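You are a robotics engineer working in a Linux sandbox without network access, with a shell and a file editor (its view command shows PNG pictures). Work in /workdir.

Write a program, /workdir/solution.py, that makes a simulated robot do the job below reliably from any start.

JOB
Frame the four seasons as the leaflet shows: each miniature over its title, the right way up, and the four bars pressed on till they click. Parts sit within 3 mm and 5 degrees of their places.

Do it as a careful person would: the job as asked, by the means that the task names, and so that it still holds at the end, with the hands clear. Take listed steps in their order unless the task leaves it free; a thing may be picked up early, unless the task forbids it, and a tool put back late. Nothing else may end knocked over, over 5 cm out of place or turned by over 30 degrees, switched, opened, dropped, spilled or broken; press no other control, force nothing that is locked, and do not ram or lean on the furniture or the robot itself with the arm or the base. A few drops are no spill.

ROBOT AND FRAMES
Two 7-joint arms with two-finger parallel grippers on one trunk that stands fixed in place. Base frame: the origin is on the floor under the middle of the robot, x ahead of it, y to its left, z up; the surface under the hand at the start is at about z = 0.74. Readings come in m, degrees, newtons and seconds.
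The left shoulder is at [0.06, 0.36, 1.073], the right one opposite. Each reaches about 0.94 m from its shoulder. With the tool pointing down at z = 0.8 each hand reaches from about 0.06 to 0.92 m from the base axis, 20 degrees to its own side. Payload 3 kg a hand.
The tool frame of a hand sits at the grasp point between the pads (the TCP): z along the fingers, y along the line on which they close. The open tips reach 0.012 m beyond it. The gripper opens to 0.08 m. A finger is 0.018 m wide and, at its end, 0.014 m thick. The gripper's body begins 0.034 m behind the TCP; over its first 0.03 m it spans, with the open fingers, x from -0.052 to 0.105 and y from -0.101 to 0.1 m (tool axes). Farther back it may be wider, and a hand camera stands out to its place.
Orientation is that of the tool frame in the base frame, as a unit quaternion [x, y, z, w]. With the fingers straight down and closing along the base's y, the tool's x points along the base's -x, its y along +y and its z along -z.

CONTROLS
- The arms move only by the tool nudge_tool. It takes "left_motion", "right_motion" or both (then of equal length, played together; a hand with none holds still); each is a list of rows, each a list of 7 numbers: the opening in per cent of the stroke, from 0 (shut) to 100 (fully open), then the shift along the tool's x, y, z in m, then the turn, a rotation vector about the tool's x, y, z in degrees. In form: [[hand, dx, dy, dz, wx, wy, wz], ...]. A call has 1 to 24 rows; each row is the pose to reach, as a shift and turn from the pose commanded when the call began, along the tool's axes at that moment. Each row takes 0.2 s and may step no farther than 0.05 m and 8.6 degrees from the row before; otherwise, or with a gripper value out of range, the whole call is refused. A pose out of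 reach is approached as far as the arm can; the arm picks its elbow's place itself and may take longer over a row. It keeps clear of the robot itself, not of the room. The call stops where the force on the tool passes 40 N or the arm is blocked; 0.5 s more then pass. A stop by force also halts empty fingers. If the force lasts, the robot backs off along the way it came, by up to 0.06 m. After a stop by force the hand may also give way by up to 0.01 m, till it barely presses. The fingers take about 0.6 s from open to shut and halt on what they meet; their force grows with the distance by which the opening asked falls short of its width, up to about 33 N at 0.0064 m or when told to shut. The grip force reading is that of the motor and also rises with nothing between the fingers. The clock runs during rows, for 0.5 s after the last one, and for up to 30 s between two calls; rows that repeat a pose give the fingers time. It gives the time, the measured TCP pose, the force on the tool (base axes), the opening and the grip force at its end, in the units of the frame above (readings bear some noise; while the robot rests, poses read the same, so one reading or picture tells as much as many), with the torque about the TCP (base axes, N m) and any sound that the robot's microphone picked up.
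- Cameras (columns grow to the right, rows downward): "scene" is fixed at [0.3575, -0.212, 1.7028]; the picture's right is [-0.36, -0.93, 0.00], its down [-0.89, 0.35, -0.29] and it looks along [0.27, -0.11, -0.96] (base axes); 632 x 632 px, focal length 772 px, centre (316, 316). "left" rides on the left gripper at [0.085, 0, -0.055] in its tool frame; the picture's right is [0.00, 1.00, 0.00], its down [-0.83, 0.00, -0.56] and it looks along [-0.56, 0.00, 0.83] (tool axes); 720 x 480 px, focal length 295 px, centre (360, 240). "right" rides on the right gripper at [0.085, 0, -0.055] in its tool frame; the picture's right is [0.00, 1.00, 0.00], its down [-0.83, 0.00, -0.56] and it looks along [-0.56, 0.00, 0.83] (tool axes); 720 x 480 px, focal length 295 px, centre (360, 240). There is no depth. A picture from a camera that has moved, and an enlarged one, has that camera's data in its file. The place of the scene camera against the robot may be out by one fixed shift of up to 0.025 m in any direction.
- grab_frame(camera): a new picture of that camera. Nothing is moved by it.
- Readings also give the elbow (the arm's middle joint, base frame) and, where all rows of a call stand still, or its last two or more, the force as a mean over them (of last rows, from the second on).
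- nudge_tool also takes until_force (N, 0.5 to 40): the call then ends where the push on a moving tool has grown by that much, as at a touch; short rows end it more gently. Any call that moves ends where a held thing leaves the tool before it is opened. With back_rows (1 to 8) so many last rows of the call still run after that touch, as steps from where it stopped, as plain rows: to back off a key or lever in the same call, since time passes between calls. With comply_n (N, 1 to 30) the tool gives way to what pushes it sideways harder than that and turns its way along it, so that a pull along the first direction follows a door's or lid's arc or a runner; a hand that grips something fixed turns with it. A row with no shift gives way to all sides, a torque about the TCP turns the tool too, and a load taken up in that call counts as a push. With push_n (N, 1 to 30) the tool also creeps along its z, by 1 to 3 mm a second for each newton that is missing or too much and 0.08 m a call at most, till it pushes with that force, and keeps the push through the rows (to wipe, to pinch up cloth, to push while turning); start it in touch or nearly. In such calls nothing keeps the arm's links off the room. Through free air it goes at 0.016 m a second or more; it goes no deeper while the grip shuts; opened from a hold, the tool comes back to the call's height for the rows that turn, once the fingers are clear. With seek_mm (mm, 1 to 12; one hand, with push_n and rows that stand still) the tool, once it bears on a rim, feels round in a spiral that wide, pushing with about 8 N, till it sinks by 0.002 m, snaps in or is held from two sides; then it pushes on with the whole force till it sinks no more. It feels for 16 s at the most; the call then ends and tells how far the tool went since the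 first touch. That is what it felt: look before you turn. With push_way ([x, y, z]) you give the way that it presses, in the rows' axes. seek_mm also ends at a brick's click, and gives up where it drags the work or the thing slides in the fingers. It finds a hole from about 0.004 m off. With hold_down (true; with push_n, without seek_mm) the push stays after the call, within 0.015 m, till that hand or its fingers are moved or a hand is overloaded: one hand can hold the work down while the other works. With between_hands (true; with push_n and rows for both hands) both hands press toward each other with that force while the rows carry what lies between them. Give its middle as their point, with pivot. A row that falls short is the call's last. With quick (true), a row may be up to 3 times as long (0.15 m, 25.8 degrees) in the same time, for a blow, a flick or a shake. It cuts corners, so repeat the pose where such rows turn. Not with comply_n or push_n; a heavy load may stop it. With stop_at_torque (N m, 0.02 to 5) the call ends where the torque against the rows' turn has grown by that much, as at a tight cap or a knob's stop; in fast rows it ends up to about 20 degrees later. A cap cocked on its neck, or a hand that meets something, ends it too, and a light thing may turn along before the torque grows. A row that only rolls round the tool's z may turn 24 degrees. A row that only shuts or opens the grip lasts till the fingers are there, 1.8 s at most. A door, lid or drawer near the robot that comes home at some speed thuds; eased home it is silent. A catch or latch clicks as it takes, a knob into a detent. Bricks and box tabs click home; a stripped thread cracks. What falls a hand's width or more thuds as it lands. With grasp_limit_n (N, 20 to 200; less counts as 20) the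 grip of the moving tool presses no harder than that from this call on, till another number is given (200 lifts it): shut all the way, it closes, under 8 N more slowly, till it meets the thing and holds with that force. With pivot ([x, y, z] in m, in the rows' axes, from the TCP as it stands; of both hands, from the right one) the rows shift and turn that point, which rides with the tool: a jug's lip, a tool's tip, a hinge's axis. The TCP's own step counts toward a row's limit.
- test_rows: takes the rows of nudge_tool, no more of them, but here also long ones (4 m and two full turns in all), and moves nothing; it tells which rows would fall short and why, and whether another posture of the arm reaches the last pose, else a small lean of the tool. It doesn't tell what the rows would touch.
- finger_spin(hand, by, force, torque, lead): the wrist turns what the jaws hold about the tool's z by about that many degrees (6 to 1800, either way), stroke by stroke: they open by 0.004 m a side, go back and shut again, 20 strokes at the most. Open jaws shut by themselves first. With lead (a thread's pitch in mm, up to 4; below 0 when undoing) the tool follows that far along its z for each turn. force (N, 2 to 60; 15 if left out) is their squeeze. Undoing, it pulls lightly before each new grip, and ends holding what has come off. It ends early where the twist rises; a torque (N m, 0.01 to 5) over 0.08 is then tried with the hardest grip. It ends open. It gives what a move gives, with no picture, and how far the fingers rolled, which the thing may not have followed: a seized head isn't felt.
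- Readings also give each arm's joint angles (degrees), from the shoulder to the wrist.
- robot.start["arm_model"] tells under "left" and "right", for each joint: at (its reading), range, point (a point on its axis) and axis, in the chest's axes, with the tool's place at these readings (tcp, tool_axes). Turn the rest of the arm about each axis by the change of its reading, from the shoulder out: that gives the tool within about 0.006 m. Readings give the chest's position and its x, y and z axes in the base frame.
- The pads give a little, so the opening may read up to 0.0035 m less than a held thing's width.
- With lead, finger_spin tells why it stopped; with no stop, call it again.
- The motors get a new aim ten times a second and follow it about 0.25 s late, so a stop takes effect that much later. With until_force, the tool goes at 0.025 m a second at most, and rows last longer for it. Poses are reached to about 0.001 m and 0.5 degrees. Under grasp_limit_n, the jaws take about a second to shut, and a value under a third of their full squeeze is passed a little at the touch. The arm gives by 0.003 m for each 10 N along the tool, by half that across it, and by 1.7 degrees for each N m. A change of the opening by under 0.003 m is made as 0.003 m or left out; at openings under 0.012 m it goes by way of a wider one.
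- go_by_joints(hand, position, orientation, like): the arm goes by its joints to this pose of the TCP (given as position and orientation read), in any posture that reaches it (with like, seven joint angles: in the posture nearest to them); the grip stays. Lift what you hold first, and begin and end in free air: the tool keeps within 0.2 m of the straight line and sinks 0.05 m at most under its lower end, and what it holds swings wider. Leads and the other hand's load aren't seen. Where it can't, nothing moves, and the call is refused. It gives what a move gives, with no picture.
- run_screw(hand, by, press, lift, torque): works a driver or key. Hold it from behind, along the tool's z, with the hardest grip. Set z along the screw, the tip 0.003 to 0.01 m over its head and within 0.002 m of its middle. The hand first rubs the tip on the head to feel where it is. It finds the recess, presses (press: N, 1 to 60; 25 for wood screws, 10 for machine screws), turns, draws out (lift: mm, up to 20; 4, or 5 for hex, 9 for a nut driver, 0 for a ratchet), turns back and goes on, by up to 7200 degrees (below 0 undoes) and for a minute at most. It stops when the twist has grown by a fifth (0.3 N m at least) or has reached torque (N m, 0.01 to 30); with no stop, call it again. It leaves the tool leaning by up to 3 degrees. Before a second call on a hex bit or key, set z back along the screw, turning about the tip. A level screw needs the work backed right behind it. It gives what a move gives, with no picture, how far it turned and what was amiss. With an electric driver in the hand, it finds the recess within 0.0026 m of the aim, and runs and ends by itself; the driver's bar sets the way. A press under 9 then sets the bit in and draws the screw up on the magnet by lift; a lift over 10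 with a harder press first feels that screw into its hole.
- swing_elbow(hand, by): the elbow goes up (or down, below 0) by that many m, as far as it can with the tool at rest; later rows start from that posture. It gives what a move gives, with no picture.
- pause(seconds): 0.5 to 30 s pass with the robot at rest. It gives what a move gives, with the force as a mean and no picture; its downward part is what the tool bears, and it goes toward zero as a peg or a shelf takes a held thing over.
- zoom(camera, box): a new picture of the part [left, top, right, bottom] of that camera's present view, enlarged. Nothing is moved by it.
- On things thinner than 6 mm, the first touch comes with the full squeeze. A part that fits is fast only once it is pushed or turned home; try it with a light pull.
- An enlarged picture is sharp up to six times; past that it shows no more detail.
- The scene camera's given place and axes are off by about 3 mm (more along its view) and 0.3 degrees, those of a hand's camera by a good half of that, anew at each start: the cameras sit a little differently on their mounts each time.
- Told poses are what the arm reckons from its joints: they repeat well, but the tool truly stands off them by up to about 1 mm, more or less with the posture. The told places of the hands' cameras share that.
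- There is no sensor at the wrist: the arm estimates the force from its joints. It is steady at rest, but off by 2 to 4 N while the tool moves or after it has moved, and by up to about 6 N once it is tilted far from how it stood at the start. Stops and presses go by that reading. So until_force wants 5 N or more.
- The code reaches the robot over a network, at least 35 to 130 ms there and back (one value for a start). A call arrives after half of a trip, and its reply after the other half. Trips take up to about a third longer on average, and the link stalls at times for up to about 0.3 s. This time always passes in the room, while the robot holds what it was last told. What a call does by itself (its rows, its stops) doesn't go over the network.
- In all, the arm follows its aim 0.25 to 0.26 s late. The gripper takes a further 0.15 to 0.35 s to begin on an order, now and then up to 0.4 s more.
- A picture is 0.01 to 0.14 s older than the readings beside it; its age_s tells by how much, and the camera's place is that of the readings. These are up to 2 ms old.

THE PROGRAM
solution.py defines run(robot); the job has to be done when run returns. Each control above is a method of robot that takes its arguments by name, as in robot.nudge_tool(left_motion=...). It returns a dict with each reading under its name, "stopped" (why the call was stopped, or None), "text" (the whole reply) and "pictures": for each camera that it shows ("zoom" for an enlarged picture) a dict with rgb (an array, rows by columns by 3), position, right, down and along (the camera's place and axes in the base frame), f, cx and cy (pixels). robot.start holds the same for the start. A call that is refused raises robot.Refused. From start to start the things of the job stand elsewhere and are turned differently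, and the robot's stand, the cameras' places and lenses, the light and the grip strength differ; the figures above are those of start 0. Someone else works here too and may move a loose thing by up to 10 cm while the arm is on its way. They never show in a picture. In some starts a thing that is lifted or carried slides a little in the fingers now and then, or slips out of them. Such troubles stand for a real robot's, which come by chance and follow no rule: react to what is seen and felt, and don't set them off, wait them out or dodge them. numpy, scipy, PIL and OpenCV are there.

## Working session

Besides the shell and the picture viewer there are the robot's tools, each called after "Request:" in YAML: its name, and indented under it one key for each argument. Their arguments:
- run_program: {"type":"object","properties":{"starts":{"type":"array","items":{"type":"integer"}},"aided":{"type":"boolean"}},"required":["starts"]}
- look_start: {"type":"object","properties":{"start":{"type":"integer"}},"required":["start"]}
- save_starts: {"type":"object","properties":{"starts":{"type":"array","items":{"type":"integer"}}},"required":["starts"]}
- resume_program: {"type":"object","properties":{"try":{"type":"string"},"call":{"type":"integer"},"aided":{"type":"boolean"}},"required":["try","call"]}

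Start 0 reads:
time_s: 0.0
left_position: [0.6043, 0.0446, 1.0831]
left_orientation: [0.0, 1.0, 0.0, 0.0]
left_ft_force: [0.0, 0.0, 0.0]
left_ft_torque: [0.0, 0.0, 0.0]
left_gripper_width: 0.08
left_gripper_force: 0.1
left_joint angles: [26.5, 13.7, 4.0, 98.8, -1.0, 67.5, 30.8]
left_elbow: [0.1961, 0.2859, 1.361]
right_position: [0.4153, -0.4827, 1.0843]
right_orientation: [-0.001, 1.0, 0.0, 0.0]
right_ft_force: [0.0, 0.0, 0.0]
right_ft_torque: [0.0, 0.0, 0.0]
right_gripper_width: 0.08
right_gripper_force: 0.0
right_joint angles: [-17.4, -31.3, -1.6, 147.3, -0.9, 64.0, -18.3]
right_elbow: [-0.0298, -0.334, 1.3859]
chest position: [0.0001, 0.0, 1.073]
chest axes: [[1.0, 0.0004, 0.0], [-0.0004, 1.0, 0.0], [0.0, 0.0, 1.0]]
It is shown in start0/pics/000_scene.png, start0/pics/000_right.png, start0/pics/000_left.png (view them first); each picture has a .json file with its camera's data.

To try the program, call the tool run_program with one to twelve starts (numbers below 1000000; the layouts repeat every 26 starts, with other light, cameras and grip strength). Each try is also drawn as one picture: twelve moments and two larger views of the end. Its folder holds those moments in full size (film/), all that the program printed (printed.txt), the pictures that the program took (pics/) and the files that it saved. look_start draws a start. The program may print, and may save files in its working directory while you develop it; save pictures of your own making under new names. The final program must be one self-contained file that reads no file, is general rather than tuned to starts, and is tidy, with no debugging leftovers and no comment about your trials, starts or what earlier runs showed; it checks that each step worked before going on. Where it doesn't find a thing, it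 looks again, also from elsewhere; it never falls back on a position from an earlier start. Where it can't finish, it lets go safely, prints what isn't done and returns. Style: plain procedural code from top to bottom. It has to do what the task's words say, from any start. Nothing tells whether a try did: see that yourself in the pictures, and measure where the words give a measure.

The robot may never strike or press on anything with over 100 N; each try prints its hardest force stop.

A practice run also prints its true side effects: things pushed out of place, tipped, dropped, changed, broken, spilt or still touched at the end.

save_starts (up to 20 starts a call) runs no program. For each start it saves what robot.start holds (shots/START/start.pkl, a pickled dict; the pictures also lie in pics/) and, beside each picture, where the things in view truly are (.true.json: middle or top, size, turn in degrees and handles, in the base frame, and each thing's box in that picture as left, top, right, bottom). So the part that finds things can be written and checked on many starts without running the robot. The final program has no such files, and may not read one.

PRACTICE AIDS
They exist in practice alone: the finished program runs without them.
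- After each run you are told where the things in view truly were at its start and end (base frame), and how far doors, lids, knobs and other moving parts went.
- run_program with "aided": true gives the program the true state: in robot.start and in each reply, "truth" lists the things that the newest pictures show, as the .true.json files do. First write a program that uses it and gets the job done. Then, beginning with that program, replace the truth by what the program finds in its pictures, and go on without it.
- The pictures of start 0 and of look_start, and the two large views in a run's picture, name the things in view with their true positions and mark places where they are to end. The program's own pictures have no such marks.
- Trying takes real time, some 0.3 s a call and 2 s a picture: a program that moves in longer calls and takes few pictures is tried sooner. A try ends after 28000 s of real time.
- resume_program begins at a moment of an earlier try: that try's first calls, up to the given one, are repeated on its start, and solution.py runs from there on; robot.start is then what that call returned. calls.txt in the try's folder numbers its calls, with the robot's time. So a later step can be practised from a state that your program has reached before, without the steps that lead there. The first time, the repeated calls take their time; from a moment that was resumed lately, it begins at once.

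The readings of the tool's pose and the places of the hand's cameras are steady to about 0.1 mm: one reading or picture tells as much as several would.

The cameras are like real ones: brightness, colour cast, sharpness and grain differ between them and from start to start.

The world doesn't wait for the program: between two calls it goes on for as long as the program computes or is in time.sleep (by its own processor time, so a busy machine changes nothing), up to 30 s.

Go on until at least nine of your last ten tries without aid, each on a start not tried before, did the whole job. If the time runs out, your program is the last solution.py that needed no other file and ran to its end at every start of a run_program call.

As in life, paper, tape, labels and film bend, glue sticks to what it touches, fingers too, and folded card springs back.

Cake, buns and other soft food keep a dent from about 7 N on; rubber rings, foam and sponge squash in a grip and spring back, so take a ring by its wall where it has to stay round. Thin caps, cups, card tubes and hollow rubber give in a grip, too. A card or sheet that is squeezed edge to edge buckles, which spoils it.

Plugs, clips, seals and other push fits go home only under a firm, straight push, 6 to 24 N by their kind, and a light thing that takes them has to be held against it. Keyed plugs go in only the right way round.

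```bash
cd /workdir; ls -laR . | head -50; cat start0/pics/*.json; nproc; python3 -V
```

```text
.:
total 16
drwxr-xr-x  4 agent agent 4096 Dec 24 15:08 .
drwxr-xr-x 22 root  root  4096 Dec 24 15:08 ..
drwxr-xr-x  2 agent agent 4096 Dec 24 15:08 pics
drwxr-xr-x  3 agent agent 4096 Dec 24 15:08 start0

./pics:
total 8
drwxr-xr-x 2 agent agent 4096 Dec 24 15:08 .
drwxr-xr-x 4 agent agent 4096 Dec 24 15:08 ..

./start0:
total 12
drwxr-xr-x 3 agent agent 4096 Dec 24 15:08 .
drwxr-xr-x 4 agent agent 4096 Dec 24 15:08 ..
drwxr-xr-x 2 agent agent 4096 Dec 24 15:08 pics

./start0/pics:
total 1500
drwxr-xr-x 2 agent agent   4096 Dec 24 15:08 .
drwxr-xr-x 3 agent agent   4096 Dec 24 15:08 ..
-rw-r--r-- 1 agent agent    196 Jan  1  1970 000_left.json
-rw-r--r-- 1 agent agent 476358 Jan  1  1970 000_left.png
-rw-r--r-- 1 agent agent    196 Jan  1  1970 000_right.json
-rw-r--r-- 1 agent agent 430282 Jan  1  1970 000_right.png
-rw-r--r-- 1 agent agent    197 Jan  1  1970 000_scene.json
-rw-r--r-- 1 agent agent 599454 Jan  1  1970 000_scene.png
{"position": [0.5183, 0.0445, 1.1369], "right": [-0.0005, 1.0, 0.0014], "down": [0.8267, -0.0004, 0.5626], "along": [0.5626, 0.0014, -0.8267], "f": 295.4, "cx": 360.0, "cy": 240.0, "age_s": 0.024}{"position": [0.3301, -0.4819, 1.1403], "right": [-0.0009, 1.0, 0.002], "down": [0.8269, -0.0003, 0.5623], "along": [0.5623, 0.0022, -0.8269], "f": 295.4, "cx": 360.0, "cy": 240.0, "age_s": 0.022}{"position": [0.3575, -0.212, 1.7028], "right": [-0.3611, -0.9325, 0.0], "down": [-0.8913, 0.3451, -0.294], "along": [0.2741, -0.1061, -0.9558], "f": 772.2, "cx": 316.0, "cy": 316.0, "age_s": 0.02}2
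Python 3.13.15
```

View /workdir/start0/pics/000_scene.png

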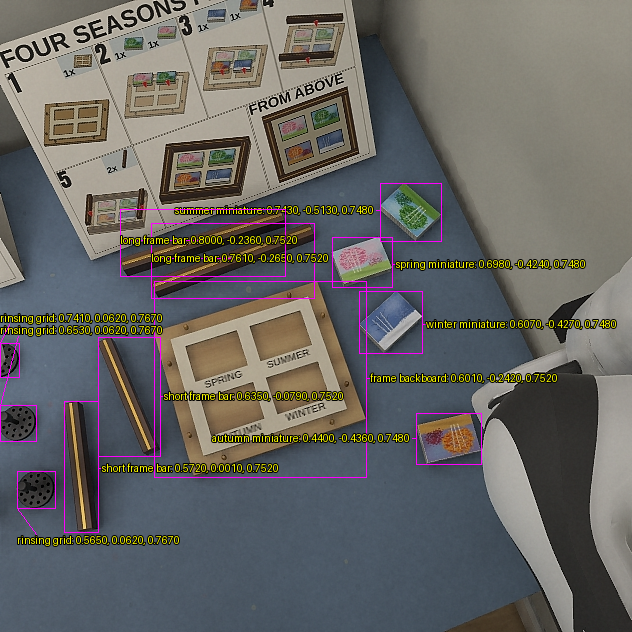

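View /workdir/start0/pics/000_right.png

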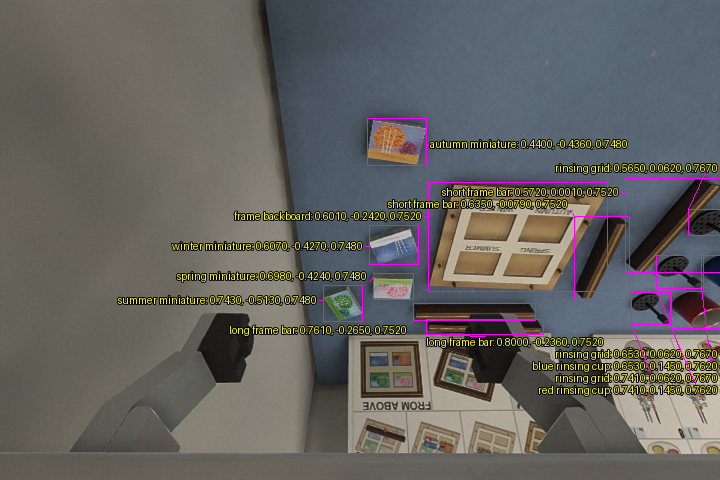

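View /workdir/start0/pics/000_left.png

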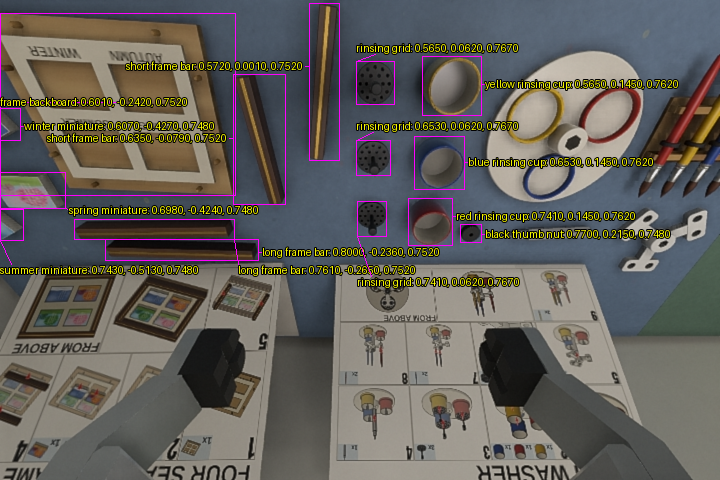

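Request:
save_starts:
  starts: [0,1,2,3,4,5,6,7,8,9,10,11,12]

```text
shots/0: start.pkl, pics/000_scene.true.json, pics/000_right.true.json, pics/000_left.true.json
shots/1: start.pkl, pics/000_scene.true.json, pics/000_right.true.json, pics/000_left.true.json
shots/2: start.pkl, pics/000_scene.true.json, pics/000_right.true.json, pics/000_left.true.json
shots/3: start.pkl, pics/000_scene.true.json, pics/000_right.true.json, pics/000_left.true.json
shots/4: start.pkl, pics/000_scene.true.json, pics/000_right.true.json, pics/000_left.true.json
shots/5: start.pkl, pics/000_scene.true.json, pics/000_right.true.json, pics/000_left.true.json
shots/6: start.pkl, pics/000_scene.true.json, pics/000_right.true.json, pics/000_left.true.json
shots/7: start.pkl, pics/000_scene.true.json, pics/000_right.true.json, pics/000_left.true.json
shots/8: start.pkl, pics/000_scene.true.json, pics/000_right.true.json, pics/000_left.true.json
shots/9: start.pkl, pics/000_scene.true.json, pics/000_right.true.json, pics/000_left.true.json
shots/10: start.pkl, pics/000_scene.true.json, pics/000_right.true.json, pics/000_left.true.json
shots/11: start.pkl, pics/000_scene.true.json, pics/000_right.true.json, pics/000_left.true.json
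shots/12: start.pkl, pics/000_scene.true.json, pics/000_right.true.json, pics/000_left.true.json
```

Request:
save_starts:
  starts: [13,14,15,16,17,18,19,20,21,22,23,24,25]

```text
shots/13: start.pkl, pics/000_scene.true.json, pics/000_right.true.json, pics/000_left.true.json
shots/14: start.pkl, pics/000_scene.true.json, pics/000_right.true.json, pics/000_left.true.json
shots/15: start.pkl, pics/000_scene.true.json, pics/000_right.true.json, pics/000_left.true.json
shots/16: start.pkl, pics/000_scene.true.json, pics/000_right.true.json, pics/000_left.true.json
shots/17: start.pkl, pics/000_scene.true.json, pics/000_right.true.json, pics/000_left.true.json
shots/18: start.pkl, pics/000_scene.true.json, pics/000_right.true.json, pics/000_left.true.json
shots/19: start.pkl, pics/000_scene.true.json, pics/000_right.true.json, pics/000_left.true.json
shots/20: start.pkl, pics/000_scene.true.json, pics/000_right.true.json, pics/000_left.true.json
shots/21: start.pkl, pics/000_scene.true.json, pics/000_right.true.json, pics/000_left.true.json
shots/22: start.pkl, pics/000_scene.true.json, pics/000_right.true.json, pics/000_left.true.json
shots/23: start.pkl, pics/000_scene.true.json, pics/000_right.true.json, pics/000_left.true.json
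shots/24: start.pkl, pics/000_scene.true.json, pics/000_right.true.json, pics/000_left.true.json
shots/25: start.pkl, pics/000_scene.true.json, pics/000_right.true.json, pics/000_left.true.json
```

```bash
cd /workdir; ls -R shots/0; cat shots/0/pics/000_scene.true.json; python3 -c "
import pickle
d=pickle.load(open('shots/0/start.pkl','rb'))
for k,v in d.items():
    if k!='pictures': print(k,repr(v))
for k,v in d['pictures'].items():
    print(k,{a:(b if a!='rgb' else b.shape) for a,b in v.items()})
"; pip list 2>/dev/null
```

```text
shots/0:
pics
start.pkl

shots/0/pics:
000_left.json
000_left.png
000_left.true.json
000_right.json
000_right.png
000_right.true.json
000_scene.json
000_scene.png
000_scene.true.json
{"time_s": 0.0, "things": [{"name": "frame backboard", "centre": [0.601, -0.242, 0.752], "size": [0.224, 0.194, 0.024], "yaw": -93.0, "tilt": 0, "foot_top_z": [0.74, 0.764], "box": [154, 281, 366, 477]}, {"name": "autumn miniature", "centre": [0.44, -0.436, 0.748], "size": [0.068, 0.048, 0.016], "yaw": 82.0, "tilt": 0, "foot_top_z": [0.74, 0.756], "box": [416, 413, 481, 464]}, {"name": "winter miniature", "centre": [0.607, -0.427, 0.748], "size": [0.068, 0.048, 0.016], "yaw": -68.0, "tilt": 0, "foot_top_z": [0.74, 0.756], "box": [359, 291, 422, 353]}, {"name": "spring miniature", "centre": [0.698, -0.424, 0.748], "size": [0.068, 0.048, 0.016], "yaw": -92.0, "tilt": 0, "foot_top_z": [0.74, 0.756], "box": [332, 237, 392, 287]}, {"name": "summer miniature", "centre": [0.743, -0.513, 0.748], "size": [0.068, 0.048, 0.016], "yaw": 24.0, "tilt": 0, "foot_top_z": [0.74, 0.756], "box": [380, 183, 441, 241]}, {"name": "long frame bar", "centre": [0.761, -0.265, 0.752], "size": [0.224, 0.018, 0.024], "yaw": -89.0, "tilt": 0, "foot_top_z": [0.74, 0.764], "box": [151, 223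, 314, 298]}, {"name": "short frame bar", "centre": [0.635, -0.079, 0.752], "size": [0.018, 0.157, 0.024], "yaw": 95.0, "tilt": 0, "foot_top_z": [0.74, 0.764], "box": [98, 337, 160, 456]}, {"name": "long frame bar", "centre": [0.8, -0.236, 0.752], "size": [0.224, 0.018, 0.024], "yaw": -92.0, "tilt": 0, "foot_top_z": [0.74, 0.764], "box": [120, 209, 285, 276]}, {"name": "short frame bar", "centre": [0.572, 0.001, 0.752], "size": [0.018, 0.157, 0.024], "yaw": -99.0, "tilt": 0, "foot_top_z": [0.74, 0.764], "box": [64, 401, 98, 532]}, {"name": "rinsing grid", "centre": [0.565, 0.062, 0.767], "size": [0.044, 0.044, 0.054], "yaw": 90.0, "tilt": 0, "foot_top_z": [0.74, 0.794], "box": [17, 471, 55, 508]}, {"name": "rinsing grid", "centre": [0.653, 0.062, 0.767], "size": [0.044, 0.044, 0.054], "yaw": 90.0, "tilt": 0, "foot_top_z": [0.74, 0.794], "box": [0, 405, 36, 441]}, {"name": "yellow rinsing cup", "centre": [0.565, 0.145, 0.762], "size": [0.054, 0.054, 0.045], "yaw": 90.0, "tilt": 0, "foot_top_z": [0.74, 0.785]}, {"name": "blue rinsing cup", "centre": [0.653, 0.145, 0.762], "size": [0.054, 0.054, 0.045], "yaw": 90.0, "tilt": 0, "foot_top_z": [0.74, 0.785]}, {"name": "rinsing grid", "centre": [0.741, 0.062, 0.767], "size": [0.044, 0.044, 0.054], "yaw": 90.0, "tilt": 0, "foot_top_z": [0.74, 0.794], "box": [0, 343, 19, 377]}, {"name": "red rinsing cup", "centre": [0.741, 0.145, 0.762], "size": [0.054, 0.054, 0.045], "yaw": 90.0, "tilt": 0, "foot_top_z": [0.74, 0.785]}, {"name": "black thumb nut", "centre": [0.77, 0.215, 0.748], "size": [0.028, 0.028, 0.016], "yaw": 90.0, "tilt": 0, "foot_top_z": [0.74, 0.756]}]}stopped None
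text 'time_s: 0.0\nleft_position: [0.6043, 0.0446, 1.0831]\nleft_orientation: [0.0, 1.0, 0.0, 0.0]\nleft_ft_force: [0.0, 0.0, 0.0]\nleft_ft_torque: [0.0, 0.0, 0.0]\nleft_gripper_width: 0.08\nleft_gripper_force: 0.1\nleft_joint angles: [26.5, 13.7, 4.0, 98.8, -1.0, 67.5, 30.8]\nleft_elbow: [0.1961, 0.2859, 1.361]\nright_position: [0.4153, -0.4827, 1.0843]\nright_orientation: [-0.001, 1.0, 0.0, 0.0]\nright_ft_force: [0.0, 0.0, 0.0]\nright_ft_torque: [0.0, 0.0, 0.0]\nright_gripper_width: 0.08\nright_gripper_force: 0.0\nright_joint angles: [-17.4, -31.3, -1.6, 147.3, -0.9, 64.0, -18.3]\nright_elbow: [-0.0298, -0.334, 1.3859]\nchest position: [0.0001, 0.0, 1.073]\nchest axes: [[1.0, 0.0004, 0.0], [-0.0004, 1.0, 0.0], [0.0, 0.0, 1.0]]'
time_s 0.0
left_position [0.6043, 0.0446, 1.0831]
left_orientation [0.0, 1.0, 0.0, 0.0]
left_ft_force [0.0, 0.0, 0.0]
left_ft_torque [0.0, 0.0, 0.0]
left_gripper_width 0.08
left_gripper_force 0.1
left_joint angles [26.5, 13.7, 4.0, 98.8, -1.0, 67.5, 30.8]
left_elbow [0.1961, 0.2859, 1.361]
right_position [0.4153, -0.4827, 1.0843]
right_orientation [-0.001, 1.0, 0.0, 0.0]
right_ft_force [0.0, 0.0, 0.0]
right_ft_torque [0.0, 0.0, 0.0]
right_gripper_width 0.08
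right_gripper_force 0.0
right_joint angles [-17.4, -31.3, -1.6, 147.3, -0.9, 64.0, -18.3]
right_elbow [-0.0298, -0.334, 1.3859]
chest position [0.0001, 0.0, 1.073]
chest axes [[1.0, 0.0004, 0.0], [-0.0004, 1.0, 0.0], [0.0, 0.0, 1.0]]
arm_model {'left': {'at': [26.46, 13.68, 4.02, 98.82, -1.02, 67.53, 30.78], 'range': [[-164.0, 164.0], [-99.0, 99.0], [-164.0, 164.0], [6.0, 174.0], [-164.0, 164.0], [-33.0, 179.0], [-209.0, 119.0]], 'point': [[0.06, 0.36, 0.0], [0.06, 0.36, 0.0], [0.1269, 0.3267, 0.307], [0.1959, 0.2859, 0.2876], [0.5287, 0.0895, 0.2171], [0.5287, 0.0895, 0.2171], [0.6043, 0.0445, 0.1101]], 'axis': [[0.0, 0.0, -1.0], [0.4456, 0.8952, 0.0], [-0.2118, 0.1054, -0.9716], [0.5055, 0.8627, -0.0166], [-0.7941, 0.4727, 0.3821], [0.5114, 0.8593, -0.0001], [0.0, 0.0001, 1.0]], 'slides': [False, False, False, False, False, False, False], 'tcp': [0.6043, 0.0445, 0.0101], 'tool_axes': [[-1.0, -0.0004, 0.0], [-0.0004, 1.0, -0.0001], [0.0, -0.0001, -1.0]]}, 'right': {'at': [-17.37, -31.25, -1.56, 147.3, -0.9, 63.98, -18.33], 'range': [[-164.0, 164.0], [-99.0, 99.0], [-164.0, 164.0], [6.0, 174.0], [-164.0, 164.0], [-33.0, 179.0], [-209.0, 119.0]], 'point': [[0.06, -0.36, 0.0], [0.06, -0.36, 0.0], [-0.0965, -0.3111, 0.2701], [-0.0299, -0.3342, 0.3129], [0.3317, -0.4552, 0.2184], [0.3317, -0.4552, 0.2184], [0.4152, -0.4828, 0.1114]], 'axis': [[0.0, 0.0, 1.0], [0.2985, 0.9544, 0.0], [-0.4952, 0.1549, 0.8549], [0.3205, 0.9471, 0.0141], [0.853, -0.2821, -0.4391], [0.314, 0.9494, 0.0], [-0.0004, 0.0002, -1.0]], 'slides': [False, False, False, False, False, False, False], 'tcp': [0.4151, -0.4828, 0.0114], 'tool_axes': [[-1.0, -0.0006, 0.0005], [-0.0006, 1.0, 0.0002], [-0.0004, 0.0002, -1.0]]}}
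scene {'position': array([ 0.3575, -0.212 ,  1.7028]), 'right': array([-0.3611, -0.9325,  0.    ]), 'down': array([-0.8913,  0.3451, -0.294 ]), 'along': array([ 0.2741, -0.1061, -0.9558]), 'f': 772.2, 'cx': 316.0, 'cy': 316.0, 'age_s': 0.02, 'rgb': (632, 632, 3)}
right {'position': array([ 0.3301, -0.4819,  1.1403]), 'right': array([-9.e-04,  1.e+00,  2.e-03]), 'down': array([ 8.269e-01, -3.000e-04,  5.623e-01]), 'along': array([ 0.5623,  0.0022, -0.8269]), 'f': 295.4, 'cx': 360.0, 'cy': 240.0, 'age_s': 0.022, 'rgb': (480, 720, 3)}
left {'position': array([0.5183, 0.0445, 1.1369]), 'right': array([-5.0e-04,  1.0e+00,  1.4e-03]), 'down': array([ 8.267e-01, -4.000e-04,  5.626e-01]), 'along': array([ 0.5626,  0.0014, -0.8267]), 'f': 295.4, 'cx': 360.0, 'cy': 240.0, 'age_s': 0.024, 'rgb': (480, 720, 3)}
```

```bash
cd /workdir; mkdir -p dev; cat > dev/mont.py <<'E'
import pickle, numpy as np, cv2, json
for part in range(3):
    ims=[]
    for s in range(part*9,min(26,part*9+9)):
        d=pickle.load(open(f'shots/{s}/start.pkl','rb'))
        im=d['pictures']['scene']['rgb'].copy()
        im=cv2.resize(im,(632,632))
        cv2.putText(im,str(s),(10,620),0,1.2,(255,255,0),2)
        ims.append(im)
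    while len(ims)<9: ims.append(np.zeros_like(ims[0]))
    M=np.vstack([np.hstack(ims[i*3:i*3+3]) for i in range(3)])
    cv2.imwrite(f'dev/m{part}.png',M[...,::-1])
for s in range(26):
    d=pickle.load(open(f'shots/{s}/start.pkl','rb'))
    print(s,d['left_position'],d['right_position'],d['chest position'],d['pictures']['scene']['position'],d['pictures']['scene']['f'],d['pictures']['scene']['rgb'].shape, d['pictures']['right']['f'])
    T={}
    for c in ['scene','left','right']:
        for t in json.load(open(f'shots/{s}/pics/000_{c}.true.json'))['things']:
            if 'frame' in t['name'] or 'mini' in t['name']:
                T[(t['name'],tuple(t['centre']))]=t
    print('   ',' | '.join(f"{k[0][:6]} {k[1][0]:.2f},{k[1][1]:.2f},{k[1][2]:.3f} {t['yaw']:.0f}" for k,t in sorted(T.items())))
E
python3 dev/mont.py; python3 -m pip list 2>/dev/null; python3 -c "import cv2,scipy,numpy;print(cv2.__version__,scipy.__version__,numpy.__version__)"
```

```text
0 [0.6043, 0.0446, 1.0831] [0.4153, -0.4827, 1.0843] [0.0001, 0.0, 1.073] [ 0.3575 -0.212   1.7028] 772.2 (632, 632, 3) 295.4
    autumn 0.44,-0.44,0.748 82 | frame  0.60,-0.24,0.752 -93 | long f 0.76,-0.27,0.752 -89 | long f 0.80,-0.24,0.752 -92 | short  0.57,0.00,0.752 -99 | short  0.64,-0.08,0.752 95 | spring 0.70,-0.42,0.748 -92 | summer 0.74,-0.51,0.748 24 | winter 0.61,-0.43,0.748 -68
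1 [0.5266, 0.0114, 1.0638] [0.403, -0.3359, 1.0412] [0.0, -0.0001, 1.073] [0.4208 0.3741 1.2947] 655.2 (632, 632, 3) 295.4
    autumn 0.48,-0.52,0.748 118 | frame  0.58,-0.24,0.752 -96 | long f 0.73,-0.18,0.752 94 | long f 0.79,-0.16,0.752 97 | short  0.58,-0.08,0.752 -94 | short  0.61,-0.00,0.752 -89 | spring 0.71,-0.45,0.748 -85 | summer 0.77,-0.36,0.748 95 | winter 0.61,-0.47,0.748 -45
2 [0.4806, 0.0655, 1.037] [0.3771, -0.3533, 1.0371] [0.0001, -0.0002, 1.073] [0.506  0.3496 1.4859] 787.9 (632, 632, 3) 295.4
    autumn 0.60,-0.44,0.748 -113 | frame  0.63,-0.25,0.752 1 | long f 0.83,-0.26,0.752 -98 | long f 0.90,-0.24,0.752 -91 | short  0.70,-0.09,0.752 -81 | short  0.73,-0.03,0.752 85 | spring 0.81,-0.43,0.748 -92 | summer 0.82,-0.52,0.748 21 | winter 0.71,-0.47,0.748 62
3 [0.5138, 0.0714, 1.0142] [0.4053, -0.386, 1.0069] [-0.0001, -0.0002, 1.073] [ 0.2947 -0.2759  1.6821] 759.8 (632, 632, 3) 295.4
    autumn 0.62,-0.37,0.748 -93 | frame  0.60,-0.20,0.752 171 | long f 0.80,-0.21,0.752 -90 | long f 0.84,-0.28,0.752 -92 | short  0.58,0.03,0.752 -83 | short  0.63,-0.03,0.752 90 | spring 0.76,-0.37,0.748 93 | summer 0.82,-0.47,0.748 86 | winter 0.71,-0.47,0.748 -39
4 [0.4058, 0.0628, 1.0563] [0.5582, -0.4198, 1.057] [-0.0, 0.0001, 1.0731] [0.149  0.7235 2.1024] 868.2 (632, 632, 3) 295.4
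    autumn 0.57,-0.43,0.748 -172 | frame  0.54,-0.22,0.752 30 | long f 0.78,-0.21,0.752 -79 | long f 0.85,-0.21,0.752 -90 | short  0.71,-0.05,0.752 -94 | short  0.74,0.03,0.752 -68 | spring 0.75,-0.40,0.748 -98 | summer 0.84,-0.42,0.748 100 | winter 0.66,-0.48,0.748 37
5 [0.5409, -0.0104, 1.0548] [0.4138, -0.3779, 0.9933] [-0.0001, 0.0001, 1.073] [ 0.4973 -0.2105  1.7388] 787.7 (632, 632, 3) 295.4
    autumn 0.51,-0.23,0.748 113 | frame  0.67,-0.23,0.752 -90 | long f 0.81,-0.21,0.752 -93 | long f 0.85,-0.21,0.752 -90 | short  0.68,-0.08,0.752 -90 | short  0.71,-0.03,0.752 -98 | spring 0.72,-0.43,0.748 5 | summer 0.81,-0.44,0.748 89 | winter 0.50,-0.43,0.748 -114
6 [0.4793, 0.0745, 1.0308] [0.4341, -0.3359, 1.0646] [-0.0001, -0.0001, 1.073] [0.4286 0.1941 1.5753] 779.1 (632, 632, 3) 295.4
    autumn 0.55,-0.41,0.748 -75 | frame  0.66,-0.20,0.752 -94 | long f 0.81,-0.20,0.752 -92 | long f 0.85,-0.19,0.752 -94 | short  0.72,0.04,0.752 -87 | short  0.72,-0.02,0.752 -80 | spring 0.77,-0.47,0.748 33 | summer 0.82,-0.38,0.748 88 | winter 0.67,-0.39,0.748 38
7 [0.6503, 0.0457, 1.007] [0.4322, -0.3619, 1.0366] [-0.0, 0.0, 1.0731] [ 0.4305 -0.4547  1.7018] 733.7 (632, 632, 3) 295.4
    autumn 0.57,-0.46,0.748 91 | frame  0.59,-0.26,0.752 157 | long f 0.77,-0.23,0.752 -94 | long f 0.85,-0.25,0.752 -101 | short  0.75,-0.01,0.752 -101 | short  0.78,-0.08,0.752 83 | spring 0.86,-0.41,0.748 -153 | summer 0.83,-0.51,0.748 -166 | winter 0.72,-0.49,0.748 145
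8 [0.5834, -0.0365, 1.0444] [0.4117, -0.4249, 1.0686] [0.0001, 0.0001, 1.073] [ 0.4492 -0.2906  1.7284] 743.6 (632, 632, 3) 295.4
    autumn 0.42,-0.45,0.748 -37 | frame  0.60,-0.30,0.752 -88 | long f 0.73,-0.25,0.752 -87 | long f 0.79,-0.30,0.752 -82 | short  0.60,-0.16,0.752 85 | short  0.65,-0.06,0.752 -73 | spring 0.69,-0.51,0.748 -86 | summer 0.79,-0.53,0.748 113 | winter 0.60,-0.49,0.748 14
9 [0.4836, 0.0397, 1.0365] [0.4665, -0.3795, 0.9975] [0.0002, 0.0001, 1.073] [ 0.5387 -0.1926  1.7337] 701.4 (632, 632, 3) 295.4
    autumn 0.53,-0.42,0.748 113 | frame  0.69,-0.20,0.752 -83 | long f 0.83,-0.20,0.752 -94 | long f 0.90,-0.21,0.752 -88 | short  0.70,-0.03,0.752 -94 | short  0.72,0.03,0.752 -89 | spring 0.78,-0.42,0.748 -100 | summer 0.88,-0.45,0.748 60 | winter 0.65,-0.42,0.748 71
10 [0.4793, 0.0721, 0.9955] [0.4207, -0.3824, 0.9831] [0.0001, -0.0002, 1.0731] [0.0303 0.456  2.1651] 868.2 (632, 632, 3) 295.4
    autumn 0.45,-0.28,0.748 -178 | frame  0.67,-0.20,0.752 -90 | long f 0.79,-0.20,0.752 -92 | long f 0.84,-0.14,0.752 -90 | short  0.54,0.05,0.752 88 | short  0.68,-0.04,0.752 -87 | spring 0.76,-0.41,0.748 -110 | summer 0.84,-0.37,0.748 94 | winter 0.65,-0.38,0.748 -157
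11 [0.6594, 0.1487, 1.0501] [0.5502, -0.4059, 1.0818] [-0.0, 0.0, 1.0729] [ 0.4067 -0.0977  1.7137] 664.1 (632, 632, 3) 295.4
    autumn 0.45,-0.20,0.748 -109 | frame  0.67,-0.18,0.752 -87 | long f 0.81,-0.19,0.752 -89 | long f 0.85,-0.21,0.752 -90 | short  0.63,-0.03,0.752 -86 | short  0.73,0.04,0.752 -107 | spring 0.75,-0.43,0.748 -96 | summer 0.83,-0.41,0.748 88 | winter 0.65,-0.39,0.748 -39
12 [0.479, 0.0775, 0.9955] [0.5233, -0.4304, 1.0218] [-0.0, -0.0, 1.0729] [ 0.4524 -0.1649  1.7141] 683.7 (632, 632, 3) 295.4
    autumn 0.46,-0.39,0.748 149 | frame  0.59,-0.18,0.752 -5 | long f 0.76,-0.16,0.752 -89 | long f 0.80,-0.21,0.752 -90 | short  0.56,-0.02,0.752 -77 | short  0.65,0.05,0.752 81 | spring 0.68,-0.38,0.748 -65 | summer 0.77,-0.39,0.748 82 | winter 0.58,-0.38,0.748 -64
13 [0.6586, 0.1228, 1.0061] [0.4232, -0.3384, 1.0268] [0.0001, -0.0002, 1.0729] [ 0.452  -0.0101  1.6895] 735.6 (632, 632, 3) 295.4
    autumn 0.58,-0.36,0.748 -78 | frame  0.65,-0.19,0.752 -95 | long f 0.84,-0.11,0.752 -88 | long f 0.88,-0.21,0.752 -90 | short  0.68,0.02,0.752 -93 | short  0.72,-0.03,0.752 -93 | spring 0.79,-0.47,0.748 -24 | summer 0.82,-0.29,0.748 86 | winter 0.66,-0.42,0.748 79
14 [0.6245, 0.0458, 1.0558] [0.3604, -0.3246, 1.0846] [0.0001, 0.0001, 1.073] [0.3735 0.5454 1.1337] 644.7 (632, 632, 3) 295.4
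    autumn 0.67,-0.47,0.748 64 | frame  0.62,-0.23,0.752 -173 | long f 0.82,-0.20,0.752 -86 | long f 0.88,-0.24,0.752 -84 | short  0.64,-0.06,0.752 -118 | short  0.70,0.03,0.752 -94 | spring 0.80,-0.37,0.748 -105 | summer 0.90,-0.45,0.748 65 | winter 0.80,-0.47,0.748 10
15 [0.4784, 0.0811, 1.0496] [0.4038, -0.3936, 1.0226] [0.0001, 0.0001, 1.0731] [0.138  0.6551 2.1637] 868.2 (632, 632, 3) 295.4
    autumn 0.45,-0.39,0.748 156 | frame  0.57,-0.20,0.752 -83 | long f 0.74,-0.20,0.752 -102 | long f 0.80,-0.27,0.752 -90 | short  0.60,-0.04,0.752 -90 | short  0.67,0.03,0.752 -76 | spring 0.63,-0.48,0.748 160 | summer 0.77,-0.47,0.748 -164 | winter 0.65,-0.37,0.748 -69
16 [0.5265, 0.0319, 1.0314] [0.359, -0.4294, 1.0547] [0.0001, -0.0001, 1.0731] [0.1565 1.0275 1.6792] 868.2 (632, 632, 3) 295.4
    autumn 0.44,-0.40,0.748 -142 | frame  0.64,-0.30,0.752 13 | long f 0.81,-0.22,0.752 -92 | long f 0.85,-0.26,0.752 -90 | short  0.61,-0.02,0.752 -100 | short  0.67,-0.11,0.752 -99 | spring 0.73,-0.50,0.748 -108 | summer 0.81,-0.46,0.748 94 | winter 0.57,-0.50,0.748 -57
17 [0.4083, 0.0448, 1.079] [0.4033, -0.3903, 1.0774] [-0.0002, 0.0001, 1.073] [ 0.4438 -0.3846  1.697 ] 619.4 (632, 632, 3) 295.4
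    autumn 0.54,-0.43,0.748 -127 | frame  0.56,-0.20,0.752 -6 | long f 0.76,-0.18,0.752 -99 | long f 0.83,-0.19,0.752 -88 | short  0.59,-0.04,0.752 -85 | short  0.62,0.02,0.752 -76 | spring 0.74,-0.48,0.748 -99 | summer 0.73,-0.39,0.748 -35 | winter 0.64,-0.39,0.748 89
18 [0.6601, 0.0273, 1.0548] [0.4386, -0.3065, 1.0645] [-0.0002, -0.0003, 1.073] [ 0.4962 -0.2553  1.7111] 684.8 (632, 632, 3) 295.4
    autumn 0.46,-0.33,0.748 -76 | frame  0.64,-0.21,0.752 -87 | long f 0.80,-0.15,0.752 -84 | long f 0.85,-0.21,0.752 -90 | short  0.60,-0.02,0.752 -76 | short  0.63,0.06,0.752 -87 | spring 0.75,-0.41,0.748 65 | summer 0.83,-0.38,0.748 98 | winter 0.65,-0.38,0.748 -173
19 [0.6326, 0.0152, 1.0718] [0.4132, -0.4096, 1.0658] [0.0, 0.0001, 1.0731] [0.3488 0.4279 1.3592] 698.8 (632, 632, 3) 295.4
    autumn 0.47,-0.39,0.748 -171 | frame  0.57,-0.23,0.752 -12 | long f 0.76,-0.16,0.752 -94 | long f 0.81,-0.21,0.752 -90 | short  0.56,-0.04,0.752 99 | short  0.68,0.04,0.752 -98 | spring 0.71,-0.40,0.748 -168 | summer 0.79,-0.38,0.748 95 | winter 0.61,-0.41,0.748 73
20 [0.6722, 0.027, 1.0725] [0.5096, -0.3737, 1.0563] [0.0, 0.0001, 1.0729] [ 0.4567 -0.1618  1.705 ] 699.3 (632, 632, 3) 295.4
    autumn 0.55,-0.41,0.748 155 | frame  0.60,-0.19,0.752 -87 | long f 0.76,-0.21,0.752 -85 | long f 0.83,-0.20,0.752 -94 | short  0.64,-0.05,0.752 -88 | short  0.65,0.01,0.752 -92 | spring 0.74,-0.42,0.748 -104 | summer 0.82,-0.43,0.748 97 | winter 0.65,-0.41,0.748 -115
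21 [0.6166, 0.0998, 1.0802] [0.3808, -0.3657, 1.0852] [0.0001, 0.0, 1.0729] [-0.102   1.4643  1.9116] 868.2 (632, 632, 3) 295.4
    autumn 0.58,-0.41,0.748 -179 | frame  0.62,-0.20,0.752 -97 | long f 0.79,-0.09,0.752 -97 | long f 0.85,-0.19,0.752 -89 | short  0.65,0.04,0.752 -93 | short  0.66,-0.04,0.752 -90 | spring 0.79,-0.48,0.748 -79 | summer 0.82,-0.36,0.748 -169 | winter 0.69,-0.40,0.748 103
22 [0.4831, 0.0439, 1.0414] [0.4256, -0.3632, 1.0392] [0.0, -0.0, 1.0729] [0.5177 0.2547 1.5807] 652.0 (632, 632, 3) 295.4
    autumn 0.50,-0.36,0.748 58 | frame  0.65,-0.18,0.752 -175 | long f 0.85,-0.19,0.752 -90 | long f 0.89,-0.12,0.752 -90 | short  0.69,0.04,0.752 -74 | short  0.77,-0.03,0.752 -94 | spring 0.83,-0.36,0.748 19 | summer 0.81,-0.47,0.748 -136 | winter 0.61,-0.39,0.748 -50
23 [0.5676, 0.0008, 1.0005] [0.4038, -0.3879, 1.0439] [-0.0001, 0.0001, 1.0729] [0.1903 0.5678 2.1451] 868.2 (632, 632, 3) 295.4
    autumn 0.56,-0.43,0.748 1 | frame  0.67,-0.23,0.752 0 | long f 0.84,-0.12,0.752 -76 | long f 0.91,-0.21,0.752 -89 | short  0.66,0.02,0.752 84 | short  0.70,-0.07,0.752 -112 | spring 0.86,-0.28,0.748 -93 | summer 0.83,-0.42,0.748 -27 | winter 0.65,-0.43,0.748 63
24 [0.4825, 0.0502, 1.0345] [0.3824, -0.3723, 1.0512] [-0.0001, 0.0, 1.0729] [0.2976 0.6317 1.6389] 868.2 (632, 632, 3) 295.4
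    autumn 0.46,-0.25,0.748 -22 | frame  0.66,-0.20,0.752 -88 | long f 0.81,-0.20,0.752 -93 | long f 0.85,-0.19,0.752 -89 | short  0.56,-0.04,0.752 -100 | short  0.72,0.03,0.752 -94 | spring 0.75,-0.37,0.748 -79 | summer 0.77,-0.47,0.748 -66 | winter 0.66,-0.39,0.748 131
25 [0.5336, 0.0374, 1.0028] [0.4295, -0.3162, 1.0123] [0.0, 0.0, 1.073] [ 0.3816 -0.3687  1.6604] 663.4 (632, 632, 3) 295.4
    autumn 0.38,-0.42,0.748 83 | frame  0.62,-0.21,0.752 -94 | long f 0.75,-0.20,0.752 -92 | long f 0.80,-0.21,0.752 -90 | short  0.61,-0.03,0.752 -91 | short  0.68,0.01,0.752 -94 | spring 0.63,-0.47,0.748 176 | summer 0.76,-0.38,0.748 104 | winter 0.63,-0.39,0.748 77
4.12.0 1.16.1 2.3.5
```

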